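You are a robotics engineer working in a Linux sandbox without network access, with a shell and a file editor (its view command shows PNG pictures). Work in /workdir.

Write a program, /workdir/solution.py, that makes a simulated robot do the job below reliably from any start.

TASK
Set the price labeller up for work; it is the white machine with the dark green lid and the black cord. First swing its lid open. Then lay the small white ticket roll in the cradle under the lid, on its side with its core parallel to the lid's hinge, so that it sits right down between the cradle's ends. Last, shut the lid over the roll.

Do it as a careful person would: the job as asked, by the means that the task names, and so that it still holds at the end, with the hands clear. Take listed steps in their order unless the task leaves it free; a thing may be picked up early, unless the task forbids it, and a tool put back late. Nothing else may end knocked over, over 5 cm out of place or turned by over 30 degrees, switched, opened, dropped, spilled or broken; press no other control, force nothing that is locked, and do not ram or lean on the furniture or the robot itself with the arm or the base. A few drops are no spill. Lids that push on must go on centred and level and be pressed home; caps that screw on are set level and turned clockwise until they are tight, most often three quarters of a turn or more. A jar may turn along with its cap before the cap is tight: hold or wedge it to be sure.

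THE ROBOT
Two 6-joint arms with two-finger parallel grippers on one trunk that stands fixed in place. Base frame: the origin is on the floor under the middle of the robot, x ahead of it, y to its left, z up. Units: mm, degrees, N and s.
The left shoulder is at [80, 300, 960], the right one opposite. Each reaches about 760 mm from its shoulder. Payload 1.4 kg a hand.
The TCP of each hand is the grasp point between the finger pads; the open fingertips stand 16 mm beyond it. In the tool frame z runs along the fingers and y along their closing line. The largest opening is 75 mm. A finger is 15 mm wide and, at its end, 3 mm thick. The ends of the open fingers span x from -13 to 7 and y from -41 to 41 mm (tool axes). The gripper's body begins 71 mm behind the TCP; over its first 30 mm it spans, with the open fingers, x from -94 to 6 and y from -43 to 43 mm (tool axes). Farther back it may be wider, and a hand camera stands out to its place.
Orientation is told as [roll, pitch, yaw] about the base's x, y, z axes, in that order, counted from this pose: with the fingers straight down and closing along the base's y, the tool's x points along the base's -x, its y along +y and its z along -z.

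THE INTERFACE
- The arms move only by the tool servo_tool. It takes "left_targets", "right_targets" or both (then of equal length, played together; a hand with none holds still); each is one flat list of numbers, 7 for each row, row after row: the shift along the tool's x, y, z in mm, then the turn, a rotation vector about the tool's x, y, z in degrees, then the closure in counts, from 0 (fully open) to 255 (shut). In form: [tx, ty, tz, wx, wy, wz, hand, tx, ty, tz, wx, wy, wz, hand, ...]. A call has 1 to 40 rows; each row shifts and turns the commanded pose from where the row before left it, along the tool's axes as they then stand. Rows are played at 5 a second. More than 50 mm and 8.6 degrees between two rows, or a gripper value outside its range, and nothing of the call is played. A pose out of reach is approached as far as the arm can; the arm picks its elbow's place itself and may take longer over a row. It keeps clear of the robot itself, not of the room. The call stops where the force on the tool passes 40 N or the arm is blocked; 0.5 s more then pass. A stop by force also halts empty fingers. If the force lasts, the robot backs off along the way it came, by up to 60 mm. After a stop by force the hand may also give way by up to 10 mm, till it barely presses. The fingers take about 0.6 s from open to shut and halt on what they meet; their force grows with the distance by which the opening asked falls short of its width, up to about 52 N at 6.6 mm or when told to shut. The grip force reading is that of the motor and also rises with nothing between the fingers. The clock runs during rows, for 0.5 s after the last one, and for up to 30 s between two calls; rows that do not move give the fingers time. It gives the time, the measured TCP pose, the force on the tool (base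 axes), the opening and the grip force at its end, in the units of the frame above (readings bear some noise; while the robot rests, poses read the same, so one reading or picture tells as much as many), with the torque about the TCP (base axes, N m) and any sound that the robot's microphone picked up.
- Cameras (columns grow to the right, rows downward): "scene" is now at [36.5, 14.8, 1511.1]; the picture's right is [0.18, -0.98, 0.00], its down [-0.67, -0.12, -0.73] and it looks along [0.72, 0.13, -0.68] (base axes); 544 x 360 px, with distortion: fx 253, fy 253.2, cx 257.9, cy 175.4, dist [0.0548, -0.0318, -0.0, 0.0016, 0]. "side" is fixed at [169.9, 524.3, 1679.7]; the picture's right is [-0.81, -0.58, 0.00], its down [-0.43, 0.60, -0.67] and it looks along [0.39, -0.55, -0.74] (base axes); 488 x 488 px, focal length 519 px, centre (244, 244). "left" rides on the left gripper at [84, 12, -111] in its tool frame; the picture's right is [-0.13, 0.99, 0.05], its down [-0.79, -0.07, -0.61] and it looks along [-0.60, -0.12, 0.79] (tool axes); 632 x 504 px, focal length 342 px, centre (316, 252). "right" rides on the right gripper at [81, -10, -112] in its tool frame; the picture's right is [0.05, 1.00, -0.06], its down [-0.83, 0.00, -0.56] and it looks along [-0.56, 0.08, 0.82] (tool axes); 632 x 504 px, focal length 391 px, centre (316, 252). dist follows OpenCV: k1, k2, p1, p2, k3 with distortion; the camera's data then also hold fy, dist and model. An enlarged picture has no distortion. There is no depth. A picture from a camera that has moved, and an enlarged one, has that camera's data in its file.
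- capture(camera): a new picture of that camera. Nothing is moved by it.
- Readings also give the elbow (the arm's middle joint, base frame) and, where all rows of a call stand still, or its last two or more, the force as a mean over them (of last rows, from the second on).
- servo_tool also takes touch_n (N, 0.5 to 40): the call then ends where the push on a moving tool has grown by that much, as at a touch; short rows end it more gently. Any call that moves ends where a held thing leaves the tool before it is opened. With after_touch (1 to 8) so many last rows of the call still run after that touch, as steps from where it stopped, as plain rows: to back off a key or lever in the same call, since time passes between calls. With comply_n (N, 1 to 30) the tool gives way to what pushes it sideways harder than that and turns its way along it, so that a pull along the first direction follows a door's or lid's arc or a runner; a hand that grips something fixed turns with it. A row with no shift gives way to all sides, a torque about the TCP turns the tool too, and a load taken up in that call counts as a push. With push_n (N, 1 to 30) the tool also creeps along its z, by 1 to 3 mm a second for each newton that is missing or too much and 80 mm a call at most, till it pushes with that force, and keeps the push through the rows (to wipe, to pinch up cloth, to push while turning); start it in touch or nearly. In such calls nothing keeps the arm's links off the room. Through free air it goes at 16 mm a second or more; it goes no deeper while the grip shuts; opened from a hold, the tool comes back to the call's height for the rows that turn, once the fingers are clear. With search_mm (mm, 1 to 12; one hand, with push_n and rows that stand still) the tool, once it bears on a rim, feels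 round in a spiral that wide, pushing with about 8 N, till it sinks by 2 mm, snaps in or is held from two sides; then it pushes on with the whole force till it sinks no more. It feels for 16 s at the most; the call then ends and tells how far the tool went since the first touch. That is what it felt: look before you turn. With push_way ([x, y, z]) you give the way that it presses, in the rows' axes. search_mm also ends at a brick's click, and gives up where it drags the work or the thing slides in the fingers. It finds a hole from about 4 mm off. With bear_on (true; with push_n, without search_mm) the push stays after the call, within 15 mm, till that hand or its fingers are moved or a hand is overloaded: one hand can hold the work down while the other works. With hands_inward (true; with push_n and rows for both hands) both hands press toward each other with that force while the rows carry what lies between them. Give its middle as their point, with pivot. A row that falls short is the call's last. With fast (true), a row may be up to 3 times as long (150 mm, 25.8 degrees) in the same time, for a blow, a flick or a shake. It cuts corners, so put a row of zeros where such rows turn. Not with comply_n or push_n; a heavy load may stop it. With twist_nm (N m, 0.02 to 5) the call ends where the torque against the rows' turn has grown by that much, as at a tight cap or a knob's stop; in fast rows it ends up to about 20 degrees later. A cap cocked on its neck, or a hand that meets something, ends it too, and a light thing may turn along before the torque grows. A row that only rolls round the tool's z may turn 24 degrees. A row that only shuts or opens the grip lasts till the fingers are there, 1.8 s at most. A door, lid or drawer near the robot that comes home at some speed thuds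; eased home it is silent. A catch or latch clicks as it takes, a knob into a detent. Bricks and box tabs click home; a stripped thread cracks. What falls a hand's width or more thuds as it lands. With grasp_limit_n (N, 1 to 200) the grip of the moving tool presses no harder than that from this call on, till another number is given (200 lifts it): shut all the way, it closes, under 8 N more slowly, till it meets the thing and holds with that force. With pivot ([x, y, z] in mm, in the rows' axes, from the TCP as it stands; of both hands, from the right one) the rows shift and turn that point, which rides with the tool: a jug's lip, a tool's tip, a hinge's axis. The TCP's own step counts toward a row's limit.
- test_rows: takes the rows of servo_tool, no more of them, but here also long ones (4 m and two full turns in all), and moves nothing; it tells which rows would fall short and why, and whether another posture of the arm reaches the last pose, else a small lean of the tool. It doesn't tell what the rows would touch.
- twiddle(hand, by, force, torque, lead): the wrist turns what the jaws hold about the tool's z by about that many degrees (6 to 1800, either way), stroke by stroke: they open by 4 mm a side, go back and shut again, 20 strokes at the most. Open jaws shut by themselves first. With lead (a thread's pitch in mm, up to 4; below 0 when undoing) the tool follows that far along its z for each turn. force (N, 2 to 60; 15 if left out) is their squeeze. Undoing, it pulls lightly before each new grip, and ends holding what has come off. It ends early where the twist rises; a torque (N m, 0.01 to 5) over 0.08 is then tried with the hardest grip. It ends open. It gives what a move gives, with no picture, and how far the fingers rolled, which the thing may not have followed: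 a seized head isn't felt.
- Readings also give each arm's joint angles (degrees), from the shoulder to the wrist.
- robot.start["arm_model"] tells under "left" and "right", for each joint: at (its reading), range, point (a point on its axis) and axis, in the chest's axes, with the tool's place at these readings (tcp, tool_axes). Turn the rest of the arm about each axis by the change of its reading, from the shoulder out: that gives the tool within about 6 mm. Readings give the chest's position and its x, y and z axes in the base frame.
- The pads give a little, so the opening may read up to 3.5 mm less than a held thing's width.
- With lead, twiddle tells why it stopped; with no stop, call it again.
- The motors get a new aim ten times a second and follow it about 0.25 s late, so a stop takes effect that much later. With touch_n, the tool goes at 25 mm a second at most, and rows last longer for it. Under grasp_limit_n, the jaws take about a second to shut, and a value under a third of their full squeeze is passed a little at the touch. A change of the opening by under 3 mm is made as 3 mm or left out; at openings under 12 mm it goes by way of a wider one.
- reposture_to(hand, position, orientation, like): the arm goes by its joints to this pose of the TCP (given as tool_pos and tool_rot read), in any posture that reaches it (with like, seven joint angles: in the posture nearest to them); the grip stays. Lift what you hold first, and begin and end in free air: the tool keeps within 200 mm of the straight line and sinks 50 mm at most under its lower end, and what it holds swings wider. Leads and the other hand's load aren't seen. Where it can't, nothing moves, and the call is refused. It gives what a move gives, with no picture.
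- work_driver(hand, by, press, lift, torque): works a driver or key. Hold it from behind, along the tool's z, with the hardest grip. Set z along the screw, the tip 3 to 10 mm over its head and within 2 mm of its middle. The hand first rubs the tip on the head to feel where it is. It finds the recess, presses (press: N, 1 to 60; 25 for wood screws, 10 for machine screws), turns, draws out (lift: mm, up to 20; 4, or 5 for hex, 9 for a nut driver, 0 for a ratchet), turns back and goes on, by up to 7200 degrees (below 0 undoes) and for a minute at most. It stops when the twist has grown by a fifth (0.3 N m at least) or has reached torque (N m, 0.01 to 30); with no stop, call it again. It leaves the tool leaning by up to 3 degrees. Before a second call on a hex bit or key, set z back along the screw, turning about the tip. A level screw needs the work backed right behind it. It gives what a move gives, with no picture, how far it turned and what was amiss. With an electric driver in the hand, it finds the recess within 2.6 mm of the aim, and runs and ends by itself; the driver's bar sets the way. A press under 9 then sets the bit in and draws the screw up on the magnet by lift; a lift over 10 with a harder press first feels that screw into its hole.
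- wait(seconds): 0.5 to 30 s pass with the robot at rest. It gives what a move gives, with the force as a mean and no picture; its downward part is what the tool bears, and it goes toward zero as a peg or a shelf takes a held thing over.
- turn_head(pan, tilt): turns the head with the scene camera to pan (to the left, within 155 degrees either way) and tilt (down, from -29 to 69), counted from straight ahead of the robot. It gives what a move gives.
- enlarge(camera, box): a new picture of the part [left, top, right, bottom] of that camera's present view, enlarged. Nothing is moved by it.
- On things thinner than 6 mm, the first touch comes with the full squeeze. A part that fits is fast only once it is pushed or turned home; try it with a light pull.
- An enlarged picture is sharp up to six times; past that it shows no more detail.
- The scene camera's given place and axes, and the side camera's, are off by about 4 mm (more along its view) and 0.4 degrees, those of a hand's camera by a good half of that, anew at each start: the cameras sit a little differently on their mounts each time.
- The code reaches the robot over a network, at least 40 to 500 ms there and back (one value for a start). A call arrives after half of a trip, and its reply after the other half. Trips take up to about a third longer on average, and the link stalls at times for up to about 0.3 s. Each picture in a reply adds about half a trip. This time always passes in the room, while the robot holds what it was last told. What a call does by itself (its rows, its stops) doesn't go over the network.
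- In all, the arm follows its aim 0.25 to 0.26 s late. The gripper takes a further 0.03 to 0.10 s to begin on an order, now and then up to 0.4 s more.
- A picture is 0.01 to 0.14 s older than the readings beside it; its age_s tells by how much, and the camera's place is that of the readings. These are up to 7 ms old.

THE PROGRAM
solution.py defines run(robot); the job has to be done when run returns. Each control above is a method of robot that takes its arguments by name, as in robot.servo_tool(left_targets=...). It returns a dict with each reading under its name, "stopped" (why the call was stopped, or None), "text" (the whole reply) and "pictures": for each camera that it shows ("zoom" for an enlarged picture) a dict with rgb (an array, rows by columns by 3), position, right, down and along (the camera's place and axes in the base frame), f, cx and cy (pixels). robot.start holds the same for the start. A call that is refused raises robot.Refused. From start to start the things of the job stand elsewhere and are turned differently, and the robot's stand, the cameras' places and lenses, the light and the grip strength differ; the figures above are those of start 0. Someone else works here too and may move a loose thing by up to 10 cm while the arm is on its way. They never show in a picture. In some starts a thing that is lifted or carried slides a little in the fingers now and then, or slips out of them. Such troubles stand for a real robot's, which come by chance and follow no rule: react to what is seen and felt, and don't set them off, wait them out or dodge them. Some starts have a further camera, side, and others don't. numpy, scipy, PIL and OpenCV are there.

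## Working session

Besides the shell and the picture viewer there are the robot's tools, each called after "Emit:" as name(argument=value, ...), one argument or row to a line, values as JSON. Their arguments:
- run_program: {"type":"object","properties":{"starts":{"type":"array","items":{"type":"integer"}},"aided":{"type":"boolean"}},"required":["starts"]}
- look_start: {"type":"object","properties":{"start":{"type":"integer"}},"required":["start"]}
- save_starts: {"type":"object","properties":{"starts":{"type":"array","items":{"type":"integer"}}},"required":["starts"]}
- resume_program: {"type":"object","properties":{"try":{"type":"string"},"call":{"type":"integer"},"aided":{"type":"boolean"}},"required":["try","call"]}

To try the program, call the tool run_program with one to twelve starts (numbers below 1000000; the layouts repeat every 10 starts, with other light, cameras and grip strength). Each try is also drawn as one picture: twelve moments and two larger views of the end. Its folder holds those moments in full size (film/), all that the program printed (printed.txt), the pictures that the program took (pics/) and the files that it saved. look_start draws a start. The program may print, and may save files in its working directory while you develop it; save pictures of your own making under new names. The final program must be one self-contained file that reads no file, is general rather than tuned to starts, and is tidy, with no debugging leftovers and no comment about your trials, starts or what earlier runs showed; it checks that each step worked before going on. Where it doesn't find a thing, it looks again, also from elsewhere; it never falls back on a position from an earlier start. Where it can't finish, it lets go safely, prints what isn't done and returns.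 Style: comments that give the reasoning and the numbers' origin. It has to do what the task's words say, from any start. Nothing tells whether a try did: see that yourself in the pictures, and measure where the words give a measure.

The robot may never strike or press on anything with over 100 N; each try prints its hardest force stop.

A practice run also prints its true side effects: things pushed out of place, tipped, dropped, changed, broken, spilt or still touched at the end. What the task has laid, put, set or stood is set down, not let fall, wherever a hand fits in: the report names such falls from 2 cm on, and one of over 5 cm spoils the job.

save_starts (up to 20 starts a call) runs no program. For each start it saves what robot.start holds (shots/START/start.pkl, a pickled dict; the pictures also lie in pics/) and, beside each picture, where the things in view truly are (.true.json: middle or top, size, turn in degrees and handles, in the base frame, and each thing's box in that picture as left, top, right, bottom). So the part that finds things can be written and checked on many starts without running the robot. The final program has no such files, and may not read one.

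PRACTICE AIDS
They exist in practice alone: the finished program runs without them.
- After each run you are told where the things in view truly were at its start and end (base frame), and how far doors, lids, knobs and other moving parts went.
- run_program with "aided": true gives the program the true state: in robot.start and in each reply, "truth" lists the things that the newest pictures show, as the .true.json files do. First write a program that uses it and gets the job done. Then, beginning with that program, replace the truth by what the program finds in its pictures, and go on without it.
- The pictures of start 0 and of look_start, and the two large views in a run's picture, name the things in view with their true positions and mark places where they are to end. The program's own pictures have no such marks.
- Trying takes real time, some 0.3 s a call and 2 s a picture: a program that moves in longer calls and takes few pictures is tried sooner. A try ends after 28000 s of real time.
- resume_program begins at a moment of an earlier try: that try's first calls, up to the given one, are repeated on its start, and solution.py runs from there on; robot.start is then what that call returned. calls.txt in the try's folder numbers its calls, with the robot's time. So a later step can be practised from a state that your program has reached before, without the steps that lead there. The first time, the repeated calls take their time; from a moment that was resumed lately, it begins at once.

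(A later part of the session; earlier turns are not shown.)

View /workdir/tmp/z.png

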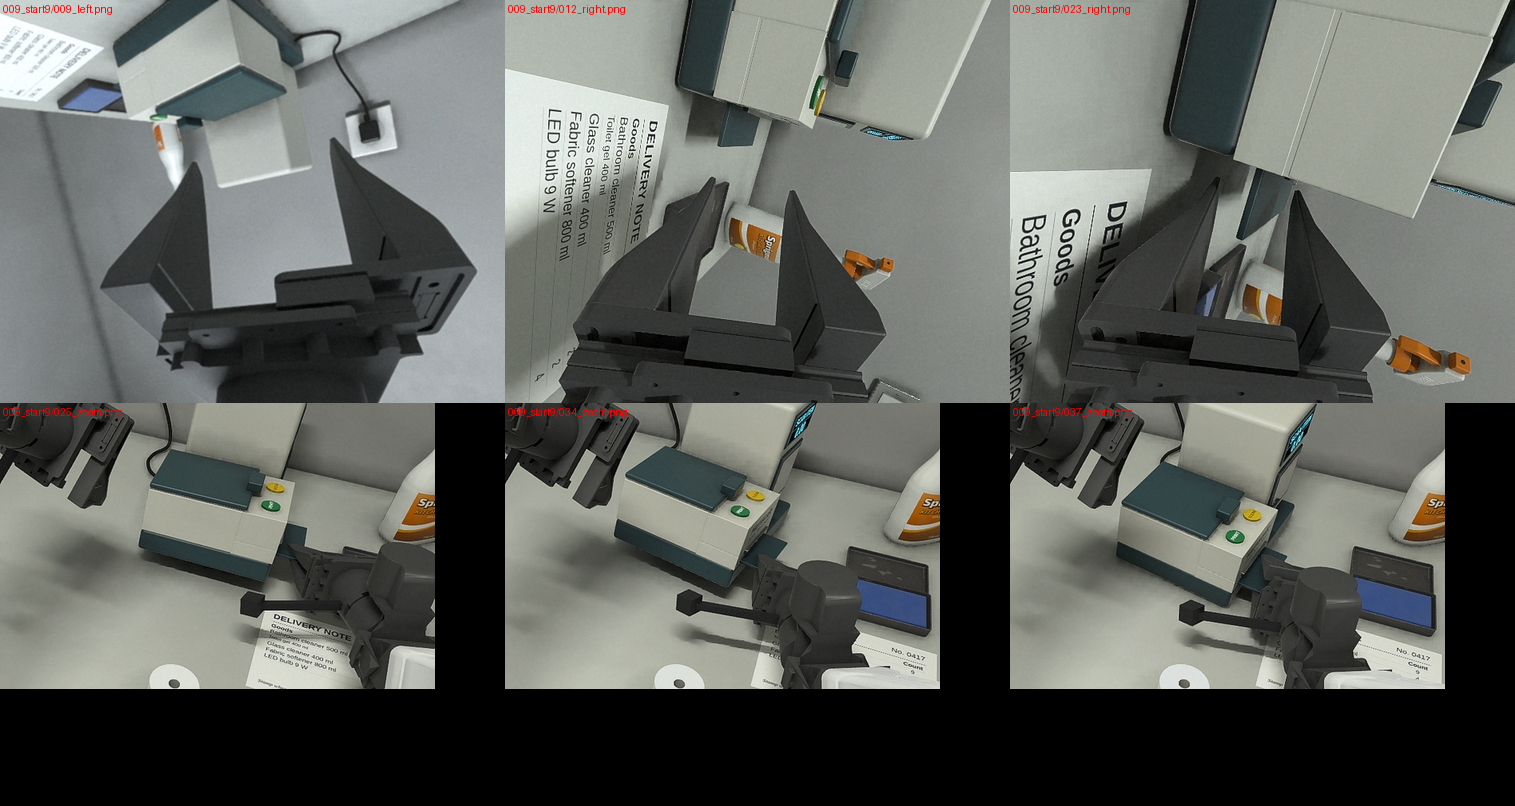

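```bash
cd /workdir && cat src/a_base.py src/b_vision.py
```

```text
import itertools

import cv2
import numpy as np
from scipy.ndimage import map_coordinates
from scipy.spatial.transform import Rotation

X, Y, Z = np.eye(3)


class Unfinished(Exception):
    """A step could not be done; the message says which."""


# ------------------------------------------------------------------ geometry

def spin(vector):
    """Rotation matrix of a rotation vector in degrees."""
    return cv2.Rodrigues(np.radians(np.asarray(vector, float)))[0]


def spin_of(matrix):
    return Rotation.from_matrix(matrix).as_rotvec(degrees=True)


def unit(vectors):
    return vectors / np.maximum(np.linalg.norm(vectors, axis=-1, keepdims=True), 1e-9)


def bearing(vector):
    return float(np.degrees(np.arctan2(vector[1], vector[0])))


class Pose:
    """A place p (mm) and axes R (columns); a * b is b, given in a, seen from outside a."""

    def __init__(self, p=(0, 0, 0), R=np.eye(3)):
        self.p, self.R = np.array(p, float), R

    def __mul__(self, other):
        return Pose(self.out(other.p), self.R @ other.R)

    def inverse(self):
        return Pose(-self.p @ self.R, self.R.T)

    def out(self, points):
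        return np.asarray(points, float) @ self.R.T + self.p

    def into(self, points):
        return (np.asarray(points, float) - self.p) @ self.R

    def shifted(self, shift):
        return Pose(self.p + shift, self.R)

    def gap(self, other):
        """Shift (mm) and turn (degrees) that lead to the other pose, in the outer axes."""
        return np.r_[other.p - self.p, spin_of(other.R @ self.R.T)]

    def moved(self, gap):
        return Pose(self.p + gap[:3], spin(gap[3:6]) @ self.R)


# ------------------------------------------------------------------ the two things' shapes
# Both are found by laying their outline on a picture's edges. An outline is a table with one
# row for each point: place (3), tangent (3), outward normal (3), sign (+1 where the picture
# gets lighter along the normal, -1 darker, 0 either way) and 1 if it swings with the lid.

def outline_rows(points, tangents, normals, sign, swings=0):
    rows = np.empty((len(points), 11))
    rows[:, :3], rows[:, 3:6], rows[:, 6:9] = points, tangents, normals
    rows[:, 9], rows[:, 10] = sign, swings
    return rows


def circle_rows(centre, radius, count, sign):
    """A circle that lies square to z."""
    angles = np.arange(count) * 2 * np.pi / count
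    normals = np.c_[np.cos(angles), np.sin(angles), np.zeros(count)]
    return outline_rows(centre + radius * normals, np.cross(Z, normals), normals, sign)


class Block:
    """A box with rounded edges, part of the labeller."""

    def __init__(self, x, y, z, radius=0.0, dark=False, swings=False):
        self.low, self.high = np.array([x, y, z], float).T
        self.radius, self.dark, self.swings = radius, dark, swings

    def silhouette(self, eye, spacing):
        """Outline rows for the edges that have one face toward the eye and one away from it."""
        low, high = self.low + self.radius, self.high - self.radius
        rows = []
        for k, si, sj in itertools.product(range(3), (-1, 1), (-1, 1)):
            i, j = (k + 1) % 3, (k + 2) % 3
            corner = low.copy()
            corner[i], corner[j] = (high if si > 0 else low)[i], (high if sj > 0 else low)[j]
            sight = eye - corner
            if sight[i] * si * sight[j] * sj < 0:
                normal = np.zeros(3)
                normal[i], normal[j] = si * abs(sight[j]), sj * abs(sight[i])
                normal, tangent, length = unit(normal), np.eye(3)[k], high[k] - low[k]
                count = max(1, round(length / spacing))
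                along = (np.arange(count) + 0.5) * length / count
                points = corner + self.radius * normal + along[:, None] * tangent
                rows.append(outline_rows(points, tangent, normal, 0, self.swings))
        return np.vstack(rows)

    def distance(self, eye, rays):
        """How far along each ray the block is met; inf where it is missed."""
        rays = np.where(np.abs(rays) < 1e-9, 1e-9, rays)
        trim = 0.3 * self.radius  # a rounded corner lies (1 - 1/sqrt 2) radii inside each face
        a, b = (self.low + trim - eye) / rays, (self.high - trim - eye) / rays
        enter, leave = np.minimum(a, b).max(1), np.maximum(a, b).min(1)
        return np.where((enter < leave) & (enter > 0), enter, np.inf)


class Labeller:
    """The machine's frame has its origin in the middle of the hinge, x along the hinge toward
    the display tower, y away from the lid's free edge and z up. The measures are the machine's
    own, triangulated from enlarged pictures."""

    FOOT, FLOOR, RIM = -105, -70, -5      # heights of the bench, the cradle and the bay's walls
    BAY_END = 53                          # the cradle runs from -53 to 53 along x
    CRADLE_Y = -65                        # midway between its two ribs, which lie 50 mm apart
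    FULLY_OPEN = 105                      # degrees
    PLATE = Block((-59, 59), (-127.5, 2), (-4.5, 4), 2, dark=True, swings=True)
    TAB = Block((-20, 20), (-136.7, -118.3), (6, 18), 2, dark=True, swings=True)
    BLOCKS = [
        PLATE, TAB,
        Block((-60, 180), (-176.5, 3), (-101.5, -70), 5, dark=True),    # plinth
        Block((-44, 44), (-212.5, -177), (-62, -60), 0.5, dark=True),   # ticket tray
        Block((-60, -53), (-123, 2.5), (-70, -5), 1),                   # the bay's three walls
        Block((53, 60), (-123, 2.5), (-70, -5), 1),
        Block((-60, 60), (-4.5, 2.5), (-70, -5), 1),
        Block((-60, 60), (-177, -123), (-70, -5)),                      # deck with the keys
        Block((66, 178), (-157, -19), (-70, 110), 6),                   # display tower
    ]
    SHADOW = Block((-53, 53), (-123, -4.5), (-70, -5.5), dark=True)     # the bay under a low lid
    KEYS, KEY_RADIUS = [(-30, -154, -1.5), (25, -154, -1.5)], 11.8
    GRAIN = 3.0      # mm: the finest detail that a coarse search has to keep
    CONTRAST = 0.5   # relative step in brightness that counts as a full edge

    def __init__(self, pose, angle=0.0):
        self.pose, self.angle = pose, angle

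    def moved(self, gap):
        return Labeller(self.pose.moved(gap), self.angle + gap[6])

    def lid(self, angle):
        """The lid's frame, which is the machine's when it is shut."""
        return self.pose * Pose(R=spin(-angle * X))

    def outline(self, eye, spacing=5):
        """The visible borders between the dark green and the light parts."""
        eye, swing = self.pose.into(eye), spin(-self.angle * X)
        blocks = self.BLOCKS + [self.SHADOW] * int(self.angle < 40)
        turns = [swing if block.swings else np.eye(3) for block in blocks]
        dark = np.array([block.dark for block in blocks] + [False], int)

        def first_met(points):
            rays = points - eye
            reach = [b.distance(eye @ t, rays @ t) for b, t in zip(blocks, turns)]
            reach = np.array(reach + [np.full(len(points), 1e6)])  # last: the light room
            return reach.argmin(0), reach.min(0)

        parts = [b.silhouette(eye @ t, spacing) for b, t in zip(self.BLOCKS, turns)]
        for part, turn in zip(parts, turns):
            part[:, :9] = (part[:, :9].reshape(-1, 3) @ turn.T).reshape(-1, 9)
        owner = np.repeat(np.arange(len(parts)), [len(part) for part in parts])
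        rows = np.vstack(parts)
        inner, outer = (first_met(rows[:, :3] + side * rows[:, 6:9])[0] for side in (-1.5, 1.5))
        rows[:, 9] = dark[inner] - dark[outer]
        rows = rows[(inner == owner) & (rows[:, 9] != 0)]

        keys = np.vstack([circle_rows(np.array(key), self.KEY_RADIUS, round(70 / spacing), 1)
                          for key in self.KEYS])
        keys[((eye - keys[:, :3]) * keys[:, 6:9]).sum(1) > 0, 2] = self.RIM  # near side: its foot
        return np.vstack([rows, keys[first_met(keys[:, :3])[1] > 0.995]])


class Roll:
    """The ticket roll; its frame is in its middle, with z along the core."""

    RADIUS, HALF, BORE = 28.0, 28.5, 6.0
    GRAIN = 1.5
    CONTRAST = 0.15  # white paper on a pale bench

    def __init__(self, pose):
        self.pose = pose

    def moved(self, gap):
        return Roll(self.pose.moved(gap))

    @property
    def core(self):
        return self.pose.R[:, 2]

    @property
    def upright(self):
        return abs(self.core[2]) > 0.9

    def outline(self, eye, spacing=5):
        eye = self.pose.into(eye)
        end = np.sign(eye[2]) * self.HALF * Z
        count = round(200 / spacing)
        # An end that faces up is the brightest thing about; the bore is darker in any light.
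        near = circle_rows(end, self.RADIUS, count, -1 if self.upright else 0)
        far = circle_rows(-end, self.RADIUS, count, 0)
        facing = far[:, 6:9] @ eye > self.RADIUS
        rows = [far[facing]]
        if abs(unit(eye - end)[2]) > 0.2:
            rows += [near, circle_rows(end, self.BORE, count // 3, 1)]
        else:
            rows.append(near[facing])
        graze = np.degrees(np.arccos(min(1, self.RADIUS / np.hypot(eye[0], eye[1]))))
        heights = np.linspace(-0.9, 0.9, count // 4)[:, None] * end
        for side in (-graze, graze):
            normal = spin((bearing(eye) + side) * Z) @ X
            rows.append(outline_rows(self.RADIUS * normal + heights, Z, normal, 0))
        return np.vstack(rows)


# ------------------------------------------------------------------ pictures

class View:
    """A picture with its camera, and the matching of outlines to it."""

    def __init__(self, picture):
        self.camera = Pose(picture["position"],
                           np.array([picture[axis] for axis in ("right", "down", "along")]).T)
        self.focal = np.array([picture["f"], picture.get("fy", picture["f"])])
        self.centre = np.array([picture["cx"], picture["cy"]])
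        self.bend = picture.get("dist", (0, 0))[:2]
        # The channels' geometric mean makes the coloured keys dark as well.
        self.grey = np.cbrt(np.prod(np.asarray(picture["rgb"], np.float32) + 2, axis=2))
        self.size = np.array(self.grey.shape[::-1])
        self.free = np.ones(self.grey.shape, np.uint8)
        self._slopes = {}

    def pixels(self, points):
        local = self.camera.into(points)
        flat = local[..., :2] / np.maximum(local[..., 2:], 1)
        square = np.minimum((flat ** 2).sum(-1, keepdims=True), 2)
        return flat * (1 + self.bend[0] * square + self.bend[1] * square ** 2) * self.focal \
            + self.centre

    def scale(self, point):
        """Pixels to the millimetre at that point."""
        return self.focal[0] / max(self.camera.into(point)[2], 50)

    def hide(self, corners):
        """Leave out what a convex body covers."""
        hull = cv2.convexHull(np.clip(self.pixels(corners), -3000, 3000).astype(np.int32))
        cv2.fillConvexPoly(self.free, hull, 0)
        self._slopes.clear()

    def shows(self, pixels):
        u, v = np.clip(pixels, 0, self.size - 1).astype(int).T
        return ((pixels > 2) & (pixels < self.size - 3)).all(-1) & (self.free[v, u] > 0)

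    def slopes(self, shrink):
        """The brightness gradient, scaled to read about the relative step across an edge."""
        if shrink not in self._slopes:
            width, height = self.size // shrink
            grey, free = (cv2.resize(layer[:height * shrink, :width * shrink], (width, height),
                                     interpolation=cv2.INTER_AREA)
                          for layer in (self.grey, self.free))
            grey = cv2.GaussianBlur(grey, (0, 0), 1.0)
            gain = 0.4 * free / (cv2.GaussianBlur(grey, (0, 0), 6.0) + 10)
            self._slopes[shrink] = [cv2.Sobel(grey, cv2.CV_32F, 1 - k, k) * gain for k in (0, 1)]
        return self._slopes[shrink]

    def trace(self, thing, spacing=5):
        """A thing's outline: its rows, their places in the room, pixels and picture normals."""
        rows = thing.outline(self.camera.p, spacing)
        rows = rows[self.camera.into(thing.pose.out(rows[:, :3]))[:, 2] > 20]
        points = thing.pose.out(rows[:, :3])
        pixels = self.pixels(points)
        along, outward = (self.pixels(points + 0.2 * rows[:, k:k + 3] @ thing.pose.R.T) - pixels
                          for k in (3, 6))
        normals = unit(along[:, ::-1] * (1, -1))
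        normals *= np.where((normals * outward).sum(1) < 0, -1, 1)[:, None]
        return rows, points, pixels, normals

    def slide(self, thing, reach):
        """Slide the outline up to reach (mm) over the picture: best score, and the thing there."""
        rows, points, pixels, normals = self.trace(thing, spacing=8)
        if len(rows) < 20:
            return 0.0, thing
        middle = points.mean(0)
        scale = self.scale(middle)
        shrink = max(1, round(thing.GRAIN * scale))
        span = int(reach * scale / shrink) + 1
        du, dv = (np.pad(slope / thing.CONTRAST, 2 * span) for slope in self.slopes(shrink))
        cells = np.floor(pixels / shrink).astype(int) + span
        near = ((cells >= 0) & (cells < self.size // shrink + 2 * span)).all(1)
        score = np.zeros((2 * span + 1, 2 * span + 1))
        for (u, v), normal, sign in zip(cells[near], normals[near], rows[near, 9]):
            window = np.s_[v:v + 2 * span + 1, u:u + 2 * span + 1]
            across = du[window] * normal[0] + dv[window] * normal[1]
            along = du[window] * normal[1] - dv[window] * normal[0]
            # Print and clutter have slopes every way: only those square to the outline count.
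            score += np.clip((sign * across if sign else np.abs(across)) - np.abs(along), -0.3, 1)
        v, u = np.unravel_index(score.argmax(), score.shape)
        shift = self.camera.R[:, :2] @ (np.array([u, v]) - span) * shrink / scale
        return score.max() / len(rows), thing.moved(np.r_[shift, np.zeros(4)])

    def edges(self, thing, reach):
        """For each outline point in view, how far off (px) the best edge within reach lies;
        nan where there is none."""
        traced = self.trace(thing)
        rows, points, pixels, normals = (part[self.shows(traced[2])] for part in traced)
        steps = np.arange(-reach - 1, reach + 1.1, 0.5)
        # Pixel k covers k to k + 1, so its middle is at k + 0.5.
        probes = pixels[:, None] + steps[:, None] * normals[:, None] - 0.5
        du, dv = (map_coordinates(slope, [probes[..., 1], probes[..., 0]], order=1)
                  for slope in self.slopes(1))
        across = du * normals[:, :1] + dv * normals[:, 1:]
        along = du * normals[:, 1:] - dv * normals[:, :1]
        across = np.where(rows[:, 9:10] == 0, np.abs(across), rows[:, 9:10] * across)
        before, here, after = across[:, :-4], across[:, 2:-2], across[:, 4:]
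        crest = (here >= across[:, 1:-3]) & (here >= across[:, 3:-1]) \
            & (here > 0.15 * thing.CONTRAST) & (here > 1.5 * np.abs(along[:, 2:-2]))
        worth = crest * np.minimum(here, thing.CONTRAST) / (1 + (steps[2:-2] / reach) ** 2)
        best = np.arange(len(rows)), worth.argmax(1)
        curve = np.maximum(2 * here[best] - before[best] - after[best], 1e-6)
        misses = steps[2:-2][best[1]] + np.clip((after[best] - before[best]) / (2 * curve), -1, 1)
        return rows, points, normals, np.where(crest[best], misses, np.nan)

    def fit(self, thing, doubt):
        """Pull the outline onto the edges by robust least squares. doubt tells how far the guess
        may be off in x, y, z (mm), about them and in the lid's angle (degrees). Gives the share
        of the outline that ends on an edge, and the fitted thing."""
        gone, stiffness = np.zeros(7), 1 / np.square(doubt)
        widest = max(3, round(2.5 * thing.GRAIN * self.scale(thing.pose.p)))
        for reach in np.geomspace(widest, 2, 7).round():
            rows, points, normals, misses = self.edges(thing, reach)
            found = ~np.isnan(misses)
            if found.sum() < 20:
                return 0.0, thing
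            rows, points, normals, misses = (a[found] for a in (rows, points, normals, misses))
            lever = np.radians(points - thing.pose.p)
            motions = [X, Y, Z] + [np.cross(axis, lever) for axis in (X, Y, Z)]
            motions.append(np.cross(-thing.pose.R[:, 0], lever) * rows[:, 10:])
            pixels = self.pixels(points)
            effect = np.array([((self.pixels(points + 0.1 * motion) - pixels) * normals).sum(1)
                               for motion in motions]).T / 0.1
            step = np.zeros(7)
            for width in np.geomspace(reach, max(0.7, reach / 6), 4):
                weighted = effect.T / (1 + ((misses - effect @ step) / width) ** 2) ** 2
                step = np.linalg.solve(weighted @ effect + np.diag(stiffness),
                                       weighted @ misses - stiffness * gone)
            thing, gone = thing.moved(step), gone + step
        misses = self.edges(thing, 2)[3]
        return (np.abs(misses) < 1.3).sum() / max(len(misses), 40), thing

    def find(self, guesses, reach, doubt, tries=3):
        """The best fit that any of the guesses leads to, with its share."""
        slid = sorted((self.slide(guess, reach) for guess in guesses), key=lambda s: -s[0])
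        return max((self.fit(thing, doubt) for _, thing in slid[:tries]), key=lambda s: s[0])
```

```bash
cd /workdir && cat src/c_arm.py dev/hooks.py dev/t.py
```

```text
# ------------------------------------------------------------------ arms

AHEAD = np.array([-Z, Y, X]).T  # tool axes with the fingers along x and the camera underneath
TIP, FINGER_EDGE = 16, 7        # the fingers end at tool z = 16; their straight edge is at x = 7
WIDEST = 75


def pointing(heading, pitch, roll=0):
    """Tool axes for fingers that point along heading and pitch degrees below level."""
    return spin(heading * Z) @ spin(pitch * Y) @ spin(roll * X) @ AHEAD


class Arm:
    """One arm. Its joints are counted here as heading, three pitches, wrist yaw and roll, so
    that both arms share one model; the lengths are those of robot.start["arm_model"]."""

    UPPER, FORE, FORE_RISE, WRIST = 264, 245, 60, 74
    HAND = np.array([44, 0, 166.4])  # wrist centre to TCP, tool axes
    SPAN = 515.5                     # shoulder to wrist as far as the controller straightens it
    # N m per radian, from the force readings against each joint's lag behind its command.
    STIFFNESS = np.array([80, 80, 80, 10, 10, 10])

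    def __init__(self, robot, side):
        self.robot, self.side = robot, side
        self.mirror = 1 if side == "left" else -1
        self.base = np.array(robot.start["chest position"]) + (60, 300 * self.mirror, 0)
        self.error = np.zeros(6)  # true joint angles less the read ones, learnt by camera
        self.note(robot.start)
        self.opening = WIDEST
        self.command = self.reading
        self.goal = self.angles

    # ---- kinematics

    def forward(self, q):
        upper = spin(q[0] * Z) @ spin(q[1] * Y)
        fore = upper @ spin((q[2] - 90) * Y)
        wrist = fore @ spin(q[3] * Y)
        tool = wrist @ spin(q[4] * Z) @ spin(q[5] * X) @ AHEAD
        return Pose(self.base + spin(q[0] * Z) @ (20 * X) + upper @ (self.UPPER * Z)
                    + fore @ (self.FORE, 0, self.FORE_RISE) + wrist @ (self.WRIST * X)
                    + tool @ self.HAND, tool)

    def inverse(self, pose):
        """The elbow-up joint angles for a pose and the reach to spare in mm, below 0 if it is out
        of reach. A degree short of a wrist joint's end counts as 4 mm, its way at the fingers."""
        centre = pose.out(-self.HAND) - self.base
        heading = bearing(centre)
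        wrist = spin(-heading * Z) @ pose.R @ AHEAD.T
        pitch = np.arctan2(-wrist[2, 0], wrist[0, 0])
        yaw = np.degrees(np.arcsin(np.clip(wrist[1, 0], -1, 1)))
        roll = np.degrees(np.arctan2(-wrist[1, 2], wrist[1, 1]))
        out = np.hypot(centre[0], centre[1]) - 20 - self.WRIST * np.cos(pitch)
        up = centre[2] + self.WRIST * np.sin(pitch)
        a, b, span = self.UPPER, np.hypot(self.FORE, self.FORE_RISE), np.hypot(out, up)
        bend = np.arccos(np.clip((span ** 2 - a ** 2 - b ** 2) / (2 * a * b), -1, 1))
        shoulder = np.arctan2(out, up) - np.arctan2(b * np.sin(bend), a + b * np.cos(bend))
        elbow = bend + np.arctan2(self.FORE_RISE, self.FORE)
        q = np.r_[heading, np.degrees([shoulder, elbow, pitch - shoulder - elbow + np.pi / 2]),
                  yaw, roll]
        return q, min(self.SPAN - span, *(4 * ((88, 88, 118) - np.abs(q - self.error)[3:])))

    def spare(self, *poses):
        return min(self.inverse(pose)[1] for pose in poses)

    def lead(self, q, force, torque=np.zeros(3)):
        """How far the soft joints' commands must lie beyond q for the TCP to push with that force
        (N) and torque (N m): about 14 mm a newton when the arm is stretched."""
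        here = self.forward(q)
        rates = np.array([here.gap(self.forward(q + 0.01 * joint)) / 0.01 for joint in np.eye(6)])
        torques = np.degrees(rates[:, :3] / 1000) @ force + rates[:, 3:] @ torque
        return np.degrees(torques / self.STIFFNESS)

    # ---- readings

    def note(self, reply):
        self.reply = reply
        turn = Rotation.from_euler("xyz", reply[f"{self.side}_tool_rot"], degrees=True)
        self.reading = Pose(reply[f"{self.side}_tool_pos"], turn.as_matrix() @ pointing(0, 90))
        q, m = reply[f"{self.side}_joint angles"], self.mirror
        self.motors = np.array([-m * q[0], q[1], q[3], q[4], m * (q[5] - 90), -m * q[6]])
        self.width = reply[f"{self.side}_gripper_width"]

    @property
    def angles(self):
        return self.motors + self.error

    @property
    def pose(self):
        return self.forward(self.angles)

    def body(self):
        """Corners of the two fingers and the gripper's body in the tool frame, 3 mm oversize."""
        half = self.width / 2
        fingers = [[(x, side * (half + y), z)
                    for z, xs, ys in ((TIP + 3, (-16, 10), (-3, 7)), (-75, (-97, 10), (-3, 32)))
                    for x in xs for y in ys] for side in (-1, 1)]
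        rail = max(46, half + 30)
        return fingers + [list(itertools.product((-97, 10), (-rail, rail), (-101, -66)))]

    def view(self):
        """A picture from the hand's camera, placed by the corrected joints, less the fingers."""
        view = View(self.robot.capture(camera=self.side)["pictures"][self.side])
        view.camera = self.pose * self.reading.inverse() * view.camera
        for corners in self.body():
            view.hide(self.pose.out(corners))
        return view

    def calibrate(self, seen, true_axes):
        """Blame the wrist joints, which have most of the play, for a thing's being seen turned
        from its true axes. Gives the thing's pose as seen with the corrected joints."""
        tool = self.pose
        true_tool = true_axes @ seen.R.T @ tool.R
        wrist_centre = tool.out(-self.HAND)
        change = self.inverse(Pose(wrist_centre + true_tool @ self.HAND, true_tool))[0] \
            - self.inverse(tool)[0]
        self.error[3:] = np.clip(self.error[3:] + (change[1:4].sum(), *change[4:]), -8, 8)
        return self.pose * tool.inverse() * seen

    # ---- motion

    def play(self, waypoints, stride=35, **options):
        """Command the joints through the waypoints, at stride mm a row. False if stopped."""
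        poses, start = [], self.inverse(self.command)[0]
        for q in waypoints:
            end = q - self.error
            trail = [self.forward(start + (end - start) * t) for t in np.linspace(0, 1, 9)]
            gaps = 8 * np.array([a.gap(b) for a, b in zip(trail, trail[1:])])
            count = int(max(np.linalg.norm(gaps[:, :3], axis=1).max() / stride,
                            np.linalg.norm(gaps[:, 3:], axis=1).max() / min(7, stride / 3))) + 1
            poses += [self.forward(start + (end - start) * (k + 1) / count) for k in range(count)]
            start = end
        for first in range(0, len(poses), 40):
            rows = []
            for pose in poses[first:first + 40]:
                step = self.command.inverse() * pose
                rows += [*step.p, *spin_of(step.R), 255 * (1 - self.opening / WIDEST)]
                self.command = pose
            targets = {f"{self.side}_targets": [float(number) for number in rows]}
            self.note(self.robot.servo_tool(**targets, **options))
            # After a stop, or a row that fell short, the controller goes on from where it is.
            if self.reply["stopped"] or "approached as far" in self.reply["text"]:
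                self.command = self.reading
                return False
        return True

    def move(self, *poses, stride=35):
        solved = [self.inverse(pose) for pose in poses]
        if min(spare for _, spare in solved) < -3:
            raise Unfinished(f"the {self.side} arm can't reach where it has to")
        return self.play([q for q, _ in solved], stride)

    def settle(self, pose, within=2.0):
        """Friction leaves the tool up to a centimetre short: add what is missing to the command."""
        for _ in range(5):
            gap = self.pose.gap(pose)
            miss = np.linalg.norm(gap[:3])
            if miss < within or miss > 25:  # more than friction explains: something is in the way
                break
            aim = self.forward(self.inverse(self.command)[0] + self.error).moved(gap)
            q, spare = self.inverse(aim)
            if spare < 0:
                q = self.inverse(aim.shifted(spare * unit((aim.p - self.base) * (1, 1, 0))))[0]
            self.play([q])
        return np.linalg.norm(self.pose.p - pose.p)

    def grip(self, opening, **options):
        self.opening = opening
        self.play([self.inverse(self.command)[0] + self.error], **options)


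# ---- DEV HOOKS
np.set_printoptions(precision=1, suppress=True, linewidth=250)
def log(*a):
    with open('log.txt','a') as f: print(*a,file=f)
def tr(r):
    o=[]
    for t in r.get('truth',[]):
        if t['name']=='labeller roll lid': o.append(f"lid {t['now']} @{[int(x) for x in t['pivot']]}")
        if t['name']=='price labeller': o.append(f"lab {[int(x) for x in t['centre']]} {t['yaw']} t{t['tilt']}")
        if t['name']=='ticket roll': o.append(f"roll {[int(x) for x in t['centre']]} t{t['tilt']}")
    return ' '.join(o)
_play=Arm.play
def play(s,w,*a,**k):
    import sys
    ok=_play(s,w,*a,**k); r=s.reply
    f=sys._getframe(1); names=[]
    while f and len(names)<2: names.append(f.f_code.co_name); f=f.f_back
    extra=[l for l in r['text'].split('\n') if not l.startswith(('left_','right_','chest','head','clock','left joints','right joints','stops so'))]
    log(s.side[0],r['clock'],'<'.join(names),'at',s.pose.p,'lag',s.reading.p-s.command.p,'F',np.array(r[s.side+'_contact_force']),'w',s.width,tr(r),*extra)
    return ok
Arm.play=play
import json, glob, pickle, time, sys, os
from PIL import Image
for f in sorted(glob.glob('/workdir/src/[a-y]_*.py')): exec(compile(open(f).read(),f,'exec'))
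np.set_printoptions(precision=1, suppress=True, linewidth=170)
def load(f):
    p=json.load(open(f.replace('.png','.json'))); p['rgb']=np.array(Image.open(f).convert('RGB')); return p
def true_things(i):
    return {o['name']:o for o in json.load(open(f'/workdir/shots/{i%10}/pics/000_scene.true.json'))['things']}
def true_lab(i):
    l=true_things(i)['labeller roll lid']; return Labeller(Pose(l['pivot'],spin(bearing(-np.array(l['axis']))*Z)),l['now'])
def true_roll(i): return Roll(Pose(true_things(i)['ticket roll']['centre']))
def draw(pic,things,k=2,view=None):
    v=view or View(pic); im=pic['rgb'].copy(); im[v.free==0,2]=160; im=cv2.resize(im,None,fx=k,fy=k,interpolation=cv2.INTER_CUBIC)
    for t in things:
        rows,pts,n,m=v.edges(t,2)
        for p,mm in zip(v.pixels(pts),m): cv2.circle(im,tuple(int(x) for x in (p*k-0.5)*16),20,(0,255,0) if abs(mm)<1.3 else (255,0,0),-1,cv2.LINE_AA,4)
    return im
def sheet(ims,cols,name='/workdir/tmp/z.png'):
    w=max(i.shape[1] for i in ims); h=max(i.shape[0] for i in ims); W=Image.new('RGB',(w*cols,h*-(-len(ims)//cols)))
    for i,im in enumerate(ims): W.paste(Image.fromarray(im),((i%cols)*w,(i//cols)*h))
    W.save(name)
```

```bash
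cd /workdir && cat dev/p5.py; echo ------; cat dev/p6.py; echo -----; cat tmp/e2.py; echo ----; cat tmp/e1.py
```

```text
def run(robot):
    s=robot.start
    T={t['name']:t for t in s['truth']}
    L=Arm(robot,'left'); sc=s['pictures']['scene']; sd=s['pictures'].get('side')
    l=T['labeller roll lid']; a=-np.array(l['axis']); yaw=np.degrees(np.arctan2(a[1],a[0])); M=rot([0,0,1],yaw); O=np.array(l['pivot'])
    W=lambda *x:O+M@np.array(x,float)
    def lid(a,x,y,z): return O+M@rot(X,-a)@np.array([x,y,z],float)
    def tool(a): return M@rot(X,-a)@aim(0,10)
    def now(F=0):
        r=L.last; log('   lid',F,[t.get('now',t['centre']) for t in r['truth'] if t['name'] in('labeller roll lid','price labeller')],L.F,L.last['left_ft_torque'],L.w); return [t['now'] for t in r['truth'] if t['name']=='labeller roll lid'][0]
    a0=l['now']
    L.line(L.cp+[0,0,90])
    L.goto([520,220,1120],aim(0,20)); L.grip=80
    L.goto(lid(a0,-100,-127.5,60),aim(yaw,25)); robot.capture(camera='left')
    L.line(lid(a0,-12,-127.5,40),tool(a0)); 
    L.line(lid(a0,-12,-127.5,-10),step=10); now()
    L.hand(255); now()
    q0=L.q.copy(); K=np.array([80,80,80,10,10,10.]); Jm=L.k.jac(q0); z0=L.p[2]
    for F in np.arange(2,23):
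        L.joint(q0+np.degrees(Jm[:3].T@(M@rot(X,-a0)@[0,0.0,1])*F/K))
        a=now(F)
        if L.p[2]>z0+25 or L.w<5: break
    L.hand(255,3); now(F)
    L.joint(L.q); now(0)
------
def run(robot):
    T={t['name']:t for t in robot.start['truth']}; l=T['labeller roll lid']
    lab=Labeller(Pose(l['pivot'],spin(bearing(-np.array(l['axis']))*Z)),l['now'])
    L=Arm(robot,'left'); R=Arm(robot,'right')
    for A in (L,R):
      for P in (Pose([830,300*A.mirror,1000],pointing(0,15)),Pose([560,300*A.mirror,1500],pointing(0,-10))):
        mid=Pose([550,300*A.mirror,1100],pointing(0,15)); a=A.command.inverse()*mid; b=mid.inverse()*P
        log(A.spare(P),robot.test_rows(**{A.side+'_targets':[float(x) for x in [*a.p,*spin_of(a.R),0,*b.p,*spin_of(b.R),0]]})['text'])
    for A in (L,R): A.move(Pose(A.pose.p+70*Z,pointing(0,85)),Pose([450,330*A.mirror,1080],pointing(0,40)))
    L.move(lab.pose*Pose([-170,60,90],pointing(-25,40))); robot.capture(camera='left')
    R.opening=40
    hold=Pose([-36,-198,-61],pointing(20,18,90))
    R.move(lab.pose*hold.shifted([-90,-30,50]))
    v=R.view(); s,seen=v.find([lab],35,[20,20,20,4,4,4,3]); log(s,lab.pose.gap(seen.pose)); P=R.calibrate(seen.pose,lab.pose.R); log(R.error,lab.pose.gap(P))
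    pre=P*hold*Pose(-45*Z); R.move(pre); R.settle(pre); R.move(P*hold,stride=15); R.settle(P*hold); R.view()
    def zoom():
        v=View(robot.start['pictures']['scene']); u=v.pixels(lab.pose.out([-50,-120,-30])); robot.enlarge(camera='scene',box=[int(x) for x in (*(u-[90,60]),*(u+[90,60]))])
    R.grip(0); zoom()
    for t in (0.33,.66,1,1.33,1.66,2):
        R.move((P*hold).moved(t*np.array([-25,25,0,0,0,-6])),stride=10)
    zoom(); R.play([R.angles]); R.grip(40); zoom()
-----
exec(open('/workdir/dev/t.py').read())
class Rb: pass
def plan(arm,lab,hold,tmax):
    best=None
    for p in np.arange(8,42,1.):
        R=pointing(0,p); c=R@hold.p; ax=R@hold.R[:,2]; t=np.arcsin(abs(ax[2]))
        if np.degrees(t)>tmax+.01: continue
        ex=28.5*np.cos(t)+28*np.sin(t); ez=28.5*np.sin(t)+28*np.cos(t)
        for x in np.arange(-53+ex+5,53-ex-4,1.):
            tx=x-c[0]; zr=-5+7/np.cos(np.radians(p))-(tx+53)*np.tan(np.radians(p)); zf=-70+ez-c[2]; tz=max(zr,zf)
            if arm.spare(lab.pose*Pose([tx,-65,tz],R))<1: continue
            drop=tz+c[2]+42; free=tz-zf
            if best is None or drop+free<best[0]+best[1]: best=(round(drop,1),round(free,1),p,round(np.degrees(t)),round(x))
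    return best
for i in range(10):
    r=Rb(); r.start=pickle.load(open(f'shots/{i}/start.pkl','rb')); L=Arm(r,'left'); R_=Arm(r,'right'); lab=true_lab(i)
    assert np.linalg.norm(L.pose.gap(L.reading))<1 and np.linalg.norm(R_.pose.gap(R_.reading))<1 and np.abs(R_.inverse(R_.pose)[0]-R_.angles).max()<.01
    out=[]
    for lam in (-12,0,10,20):
        Rh=spin(-lam*Y); hold=Pose(np.array([1,0,9])+Rh@[0,0,21.5],Rh)
        b=plan(L,lab,hold,30); rp=true_roll(i).pose.p
        sp=max(L.spare(*[(Pose(rp+h*Z,pointing(a,90))*hold.inverse()) for h in (0,30)]) for a in range(-180,180,5))
        out.append(f'{lam}: {np.array(b)} pick {sp:.0f}')
    print(i,' | '.join(out))
    print('    tab',[[round(a.spare(lab.lid(an)*Pose([-14,-127.5,14],pointing(0,8)))) for an in (0,30,60,105)] for a in (L,R_)],'plate',[round(L.spare(lab.lid(an)*Pose([-50,-100,0],pointing(0,0,90)))) for an in (25,60,105)],'press',[round(a.spare(lab.lid(an)*Pose([-55,-110,14],pointing(0,10)))) for a in (L,R_) for an in (0,35)])
----
exec(open('/workdir/dev/t.py').read())
L=[('003_start2/pics/001_zoom',2,None),('003_start2/pics/002_zoom',2,None),('005_start7/pics/002_zoom',7,None),('005_start7/pics/003_zoom',7,None),('005_start7/pics/009_left',7,None),('005_start7/pics/010_zoom',7,None),('007_start8/pics/048_zoom',8,105),('007_start8/pics/049_zoom',8,105),('007_start8/pics/044_left',8,105),('007_start8/pics/039_zoom',8,105),('006_start8/pics/038_left',8,None),('006_start8/pics/032_zoom',8,None),('006_start8/pics/035_zoom',8,None),('006_start8/pics/036_zoom',8,None)]+[(f'008_start{i}/pics/005_left',i,None) for i in (0,17,18,28,3,7)]
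ims=[];out=[]
for f,i,a in L:
    p=load(f'runs/{f}.png'); v=View(p); g=true_lab(i)
    if a: g.angle=a
    t=time.time(); s,l=v.find([Labeller(g.pose.moved(np.r_[0,0,0,r,0,0]),g.angle) for r in (-4,0,4)],35,[30,30,30,5,5,5,5]); print(f,round(s,2),g.pose.gap(l.pose),round(l.angle-g.angle,1),round(time.time()-t,2))
    ims.append(draw(p,[l],1)); out.append((f,l.pose.p,l.pose.R,l.angle,g.angle))
pickle.dump(out,open('tmp/fits.pkl','wb'))
sheet([ims[i] for i in (0,3,4,5,6,8,9,10,14)],3)
```

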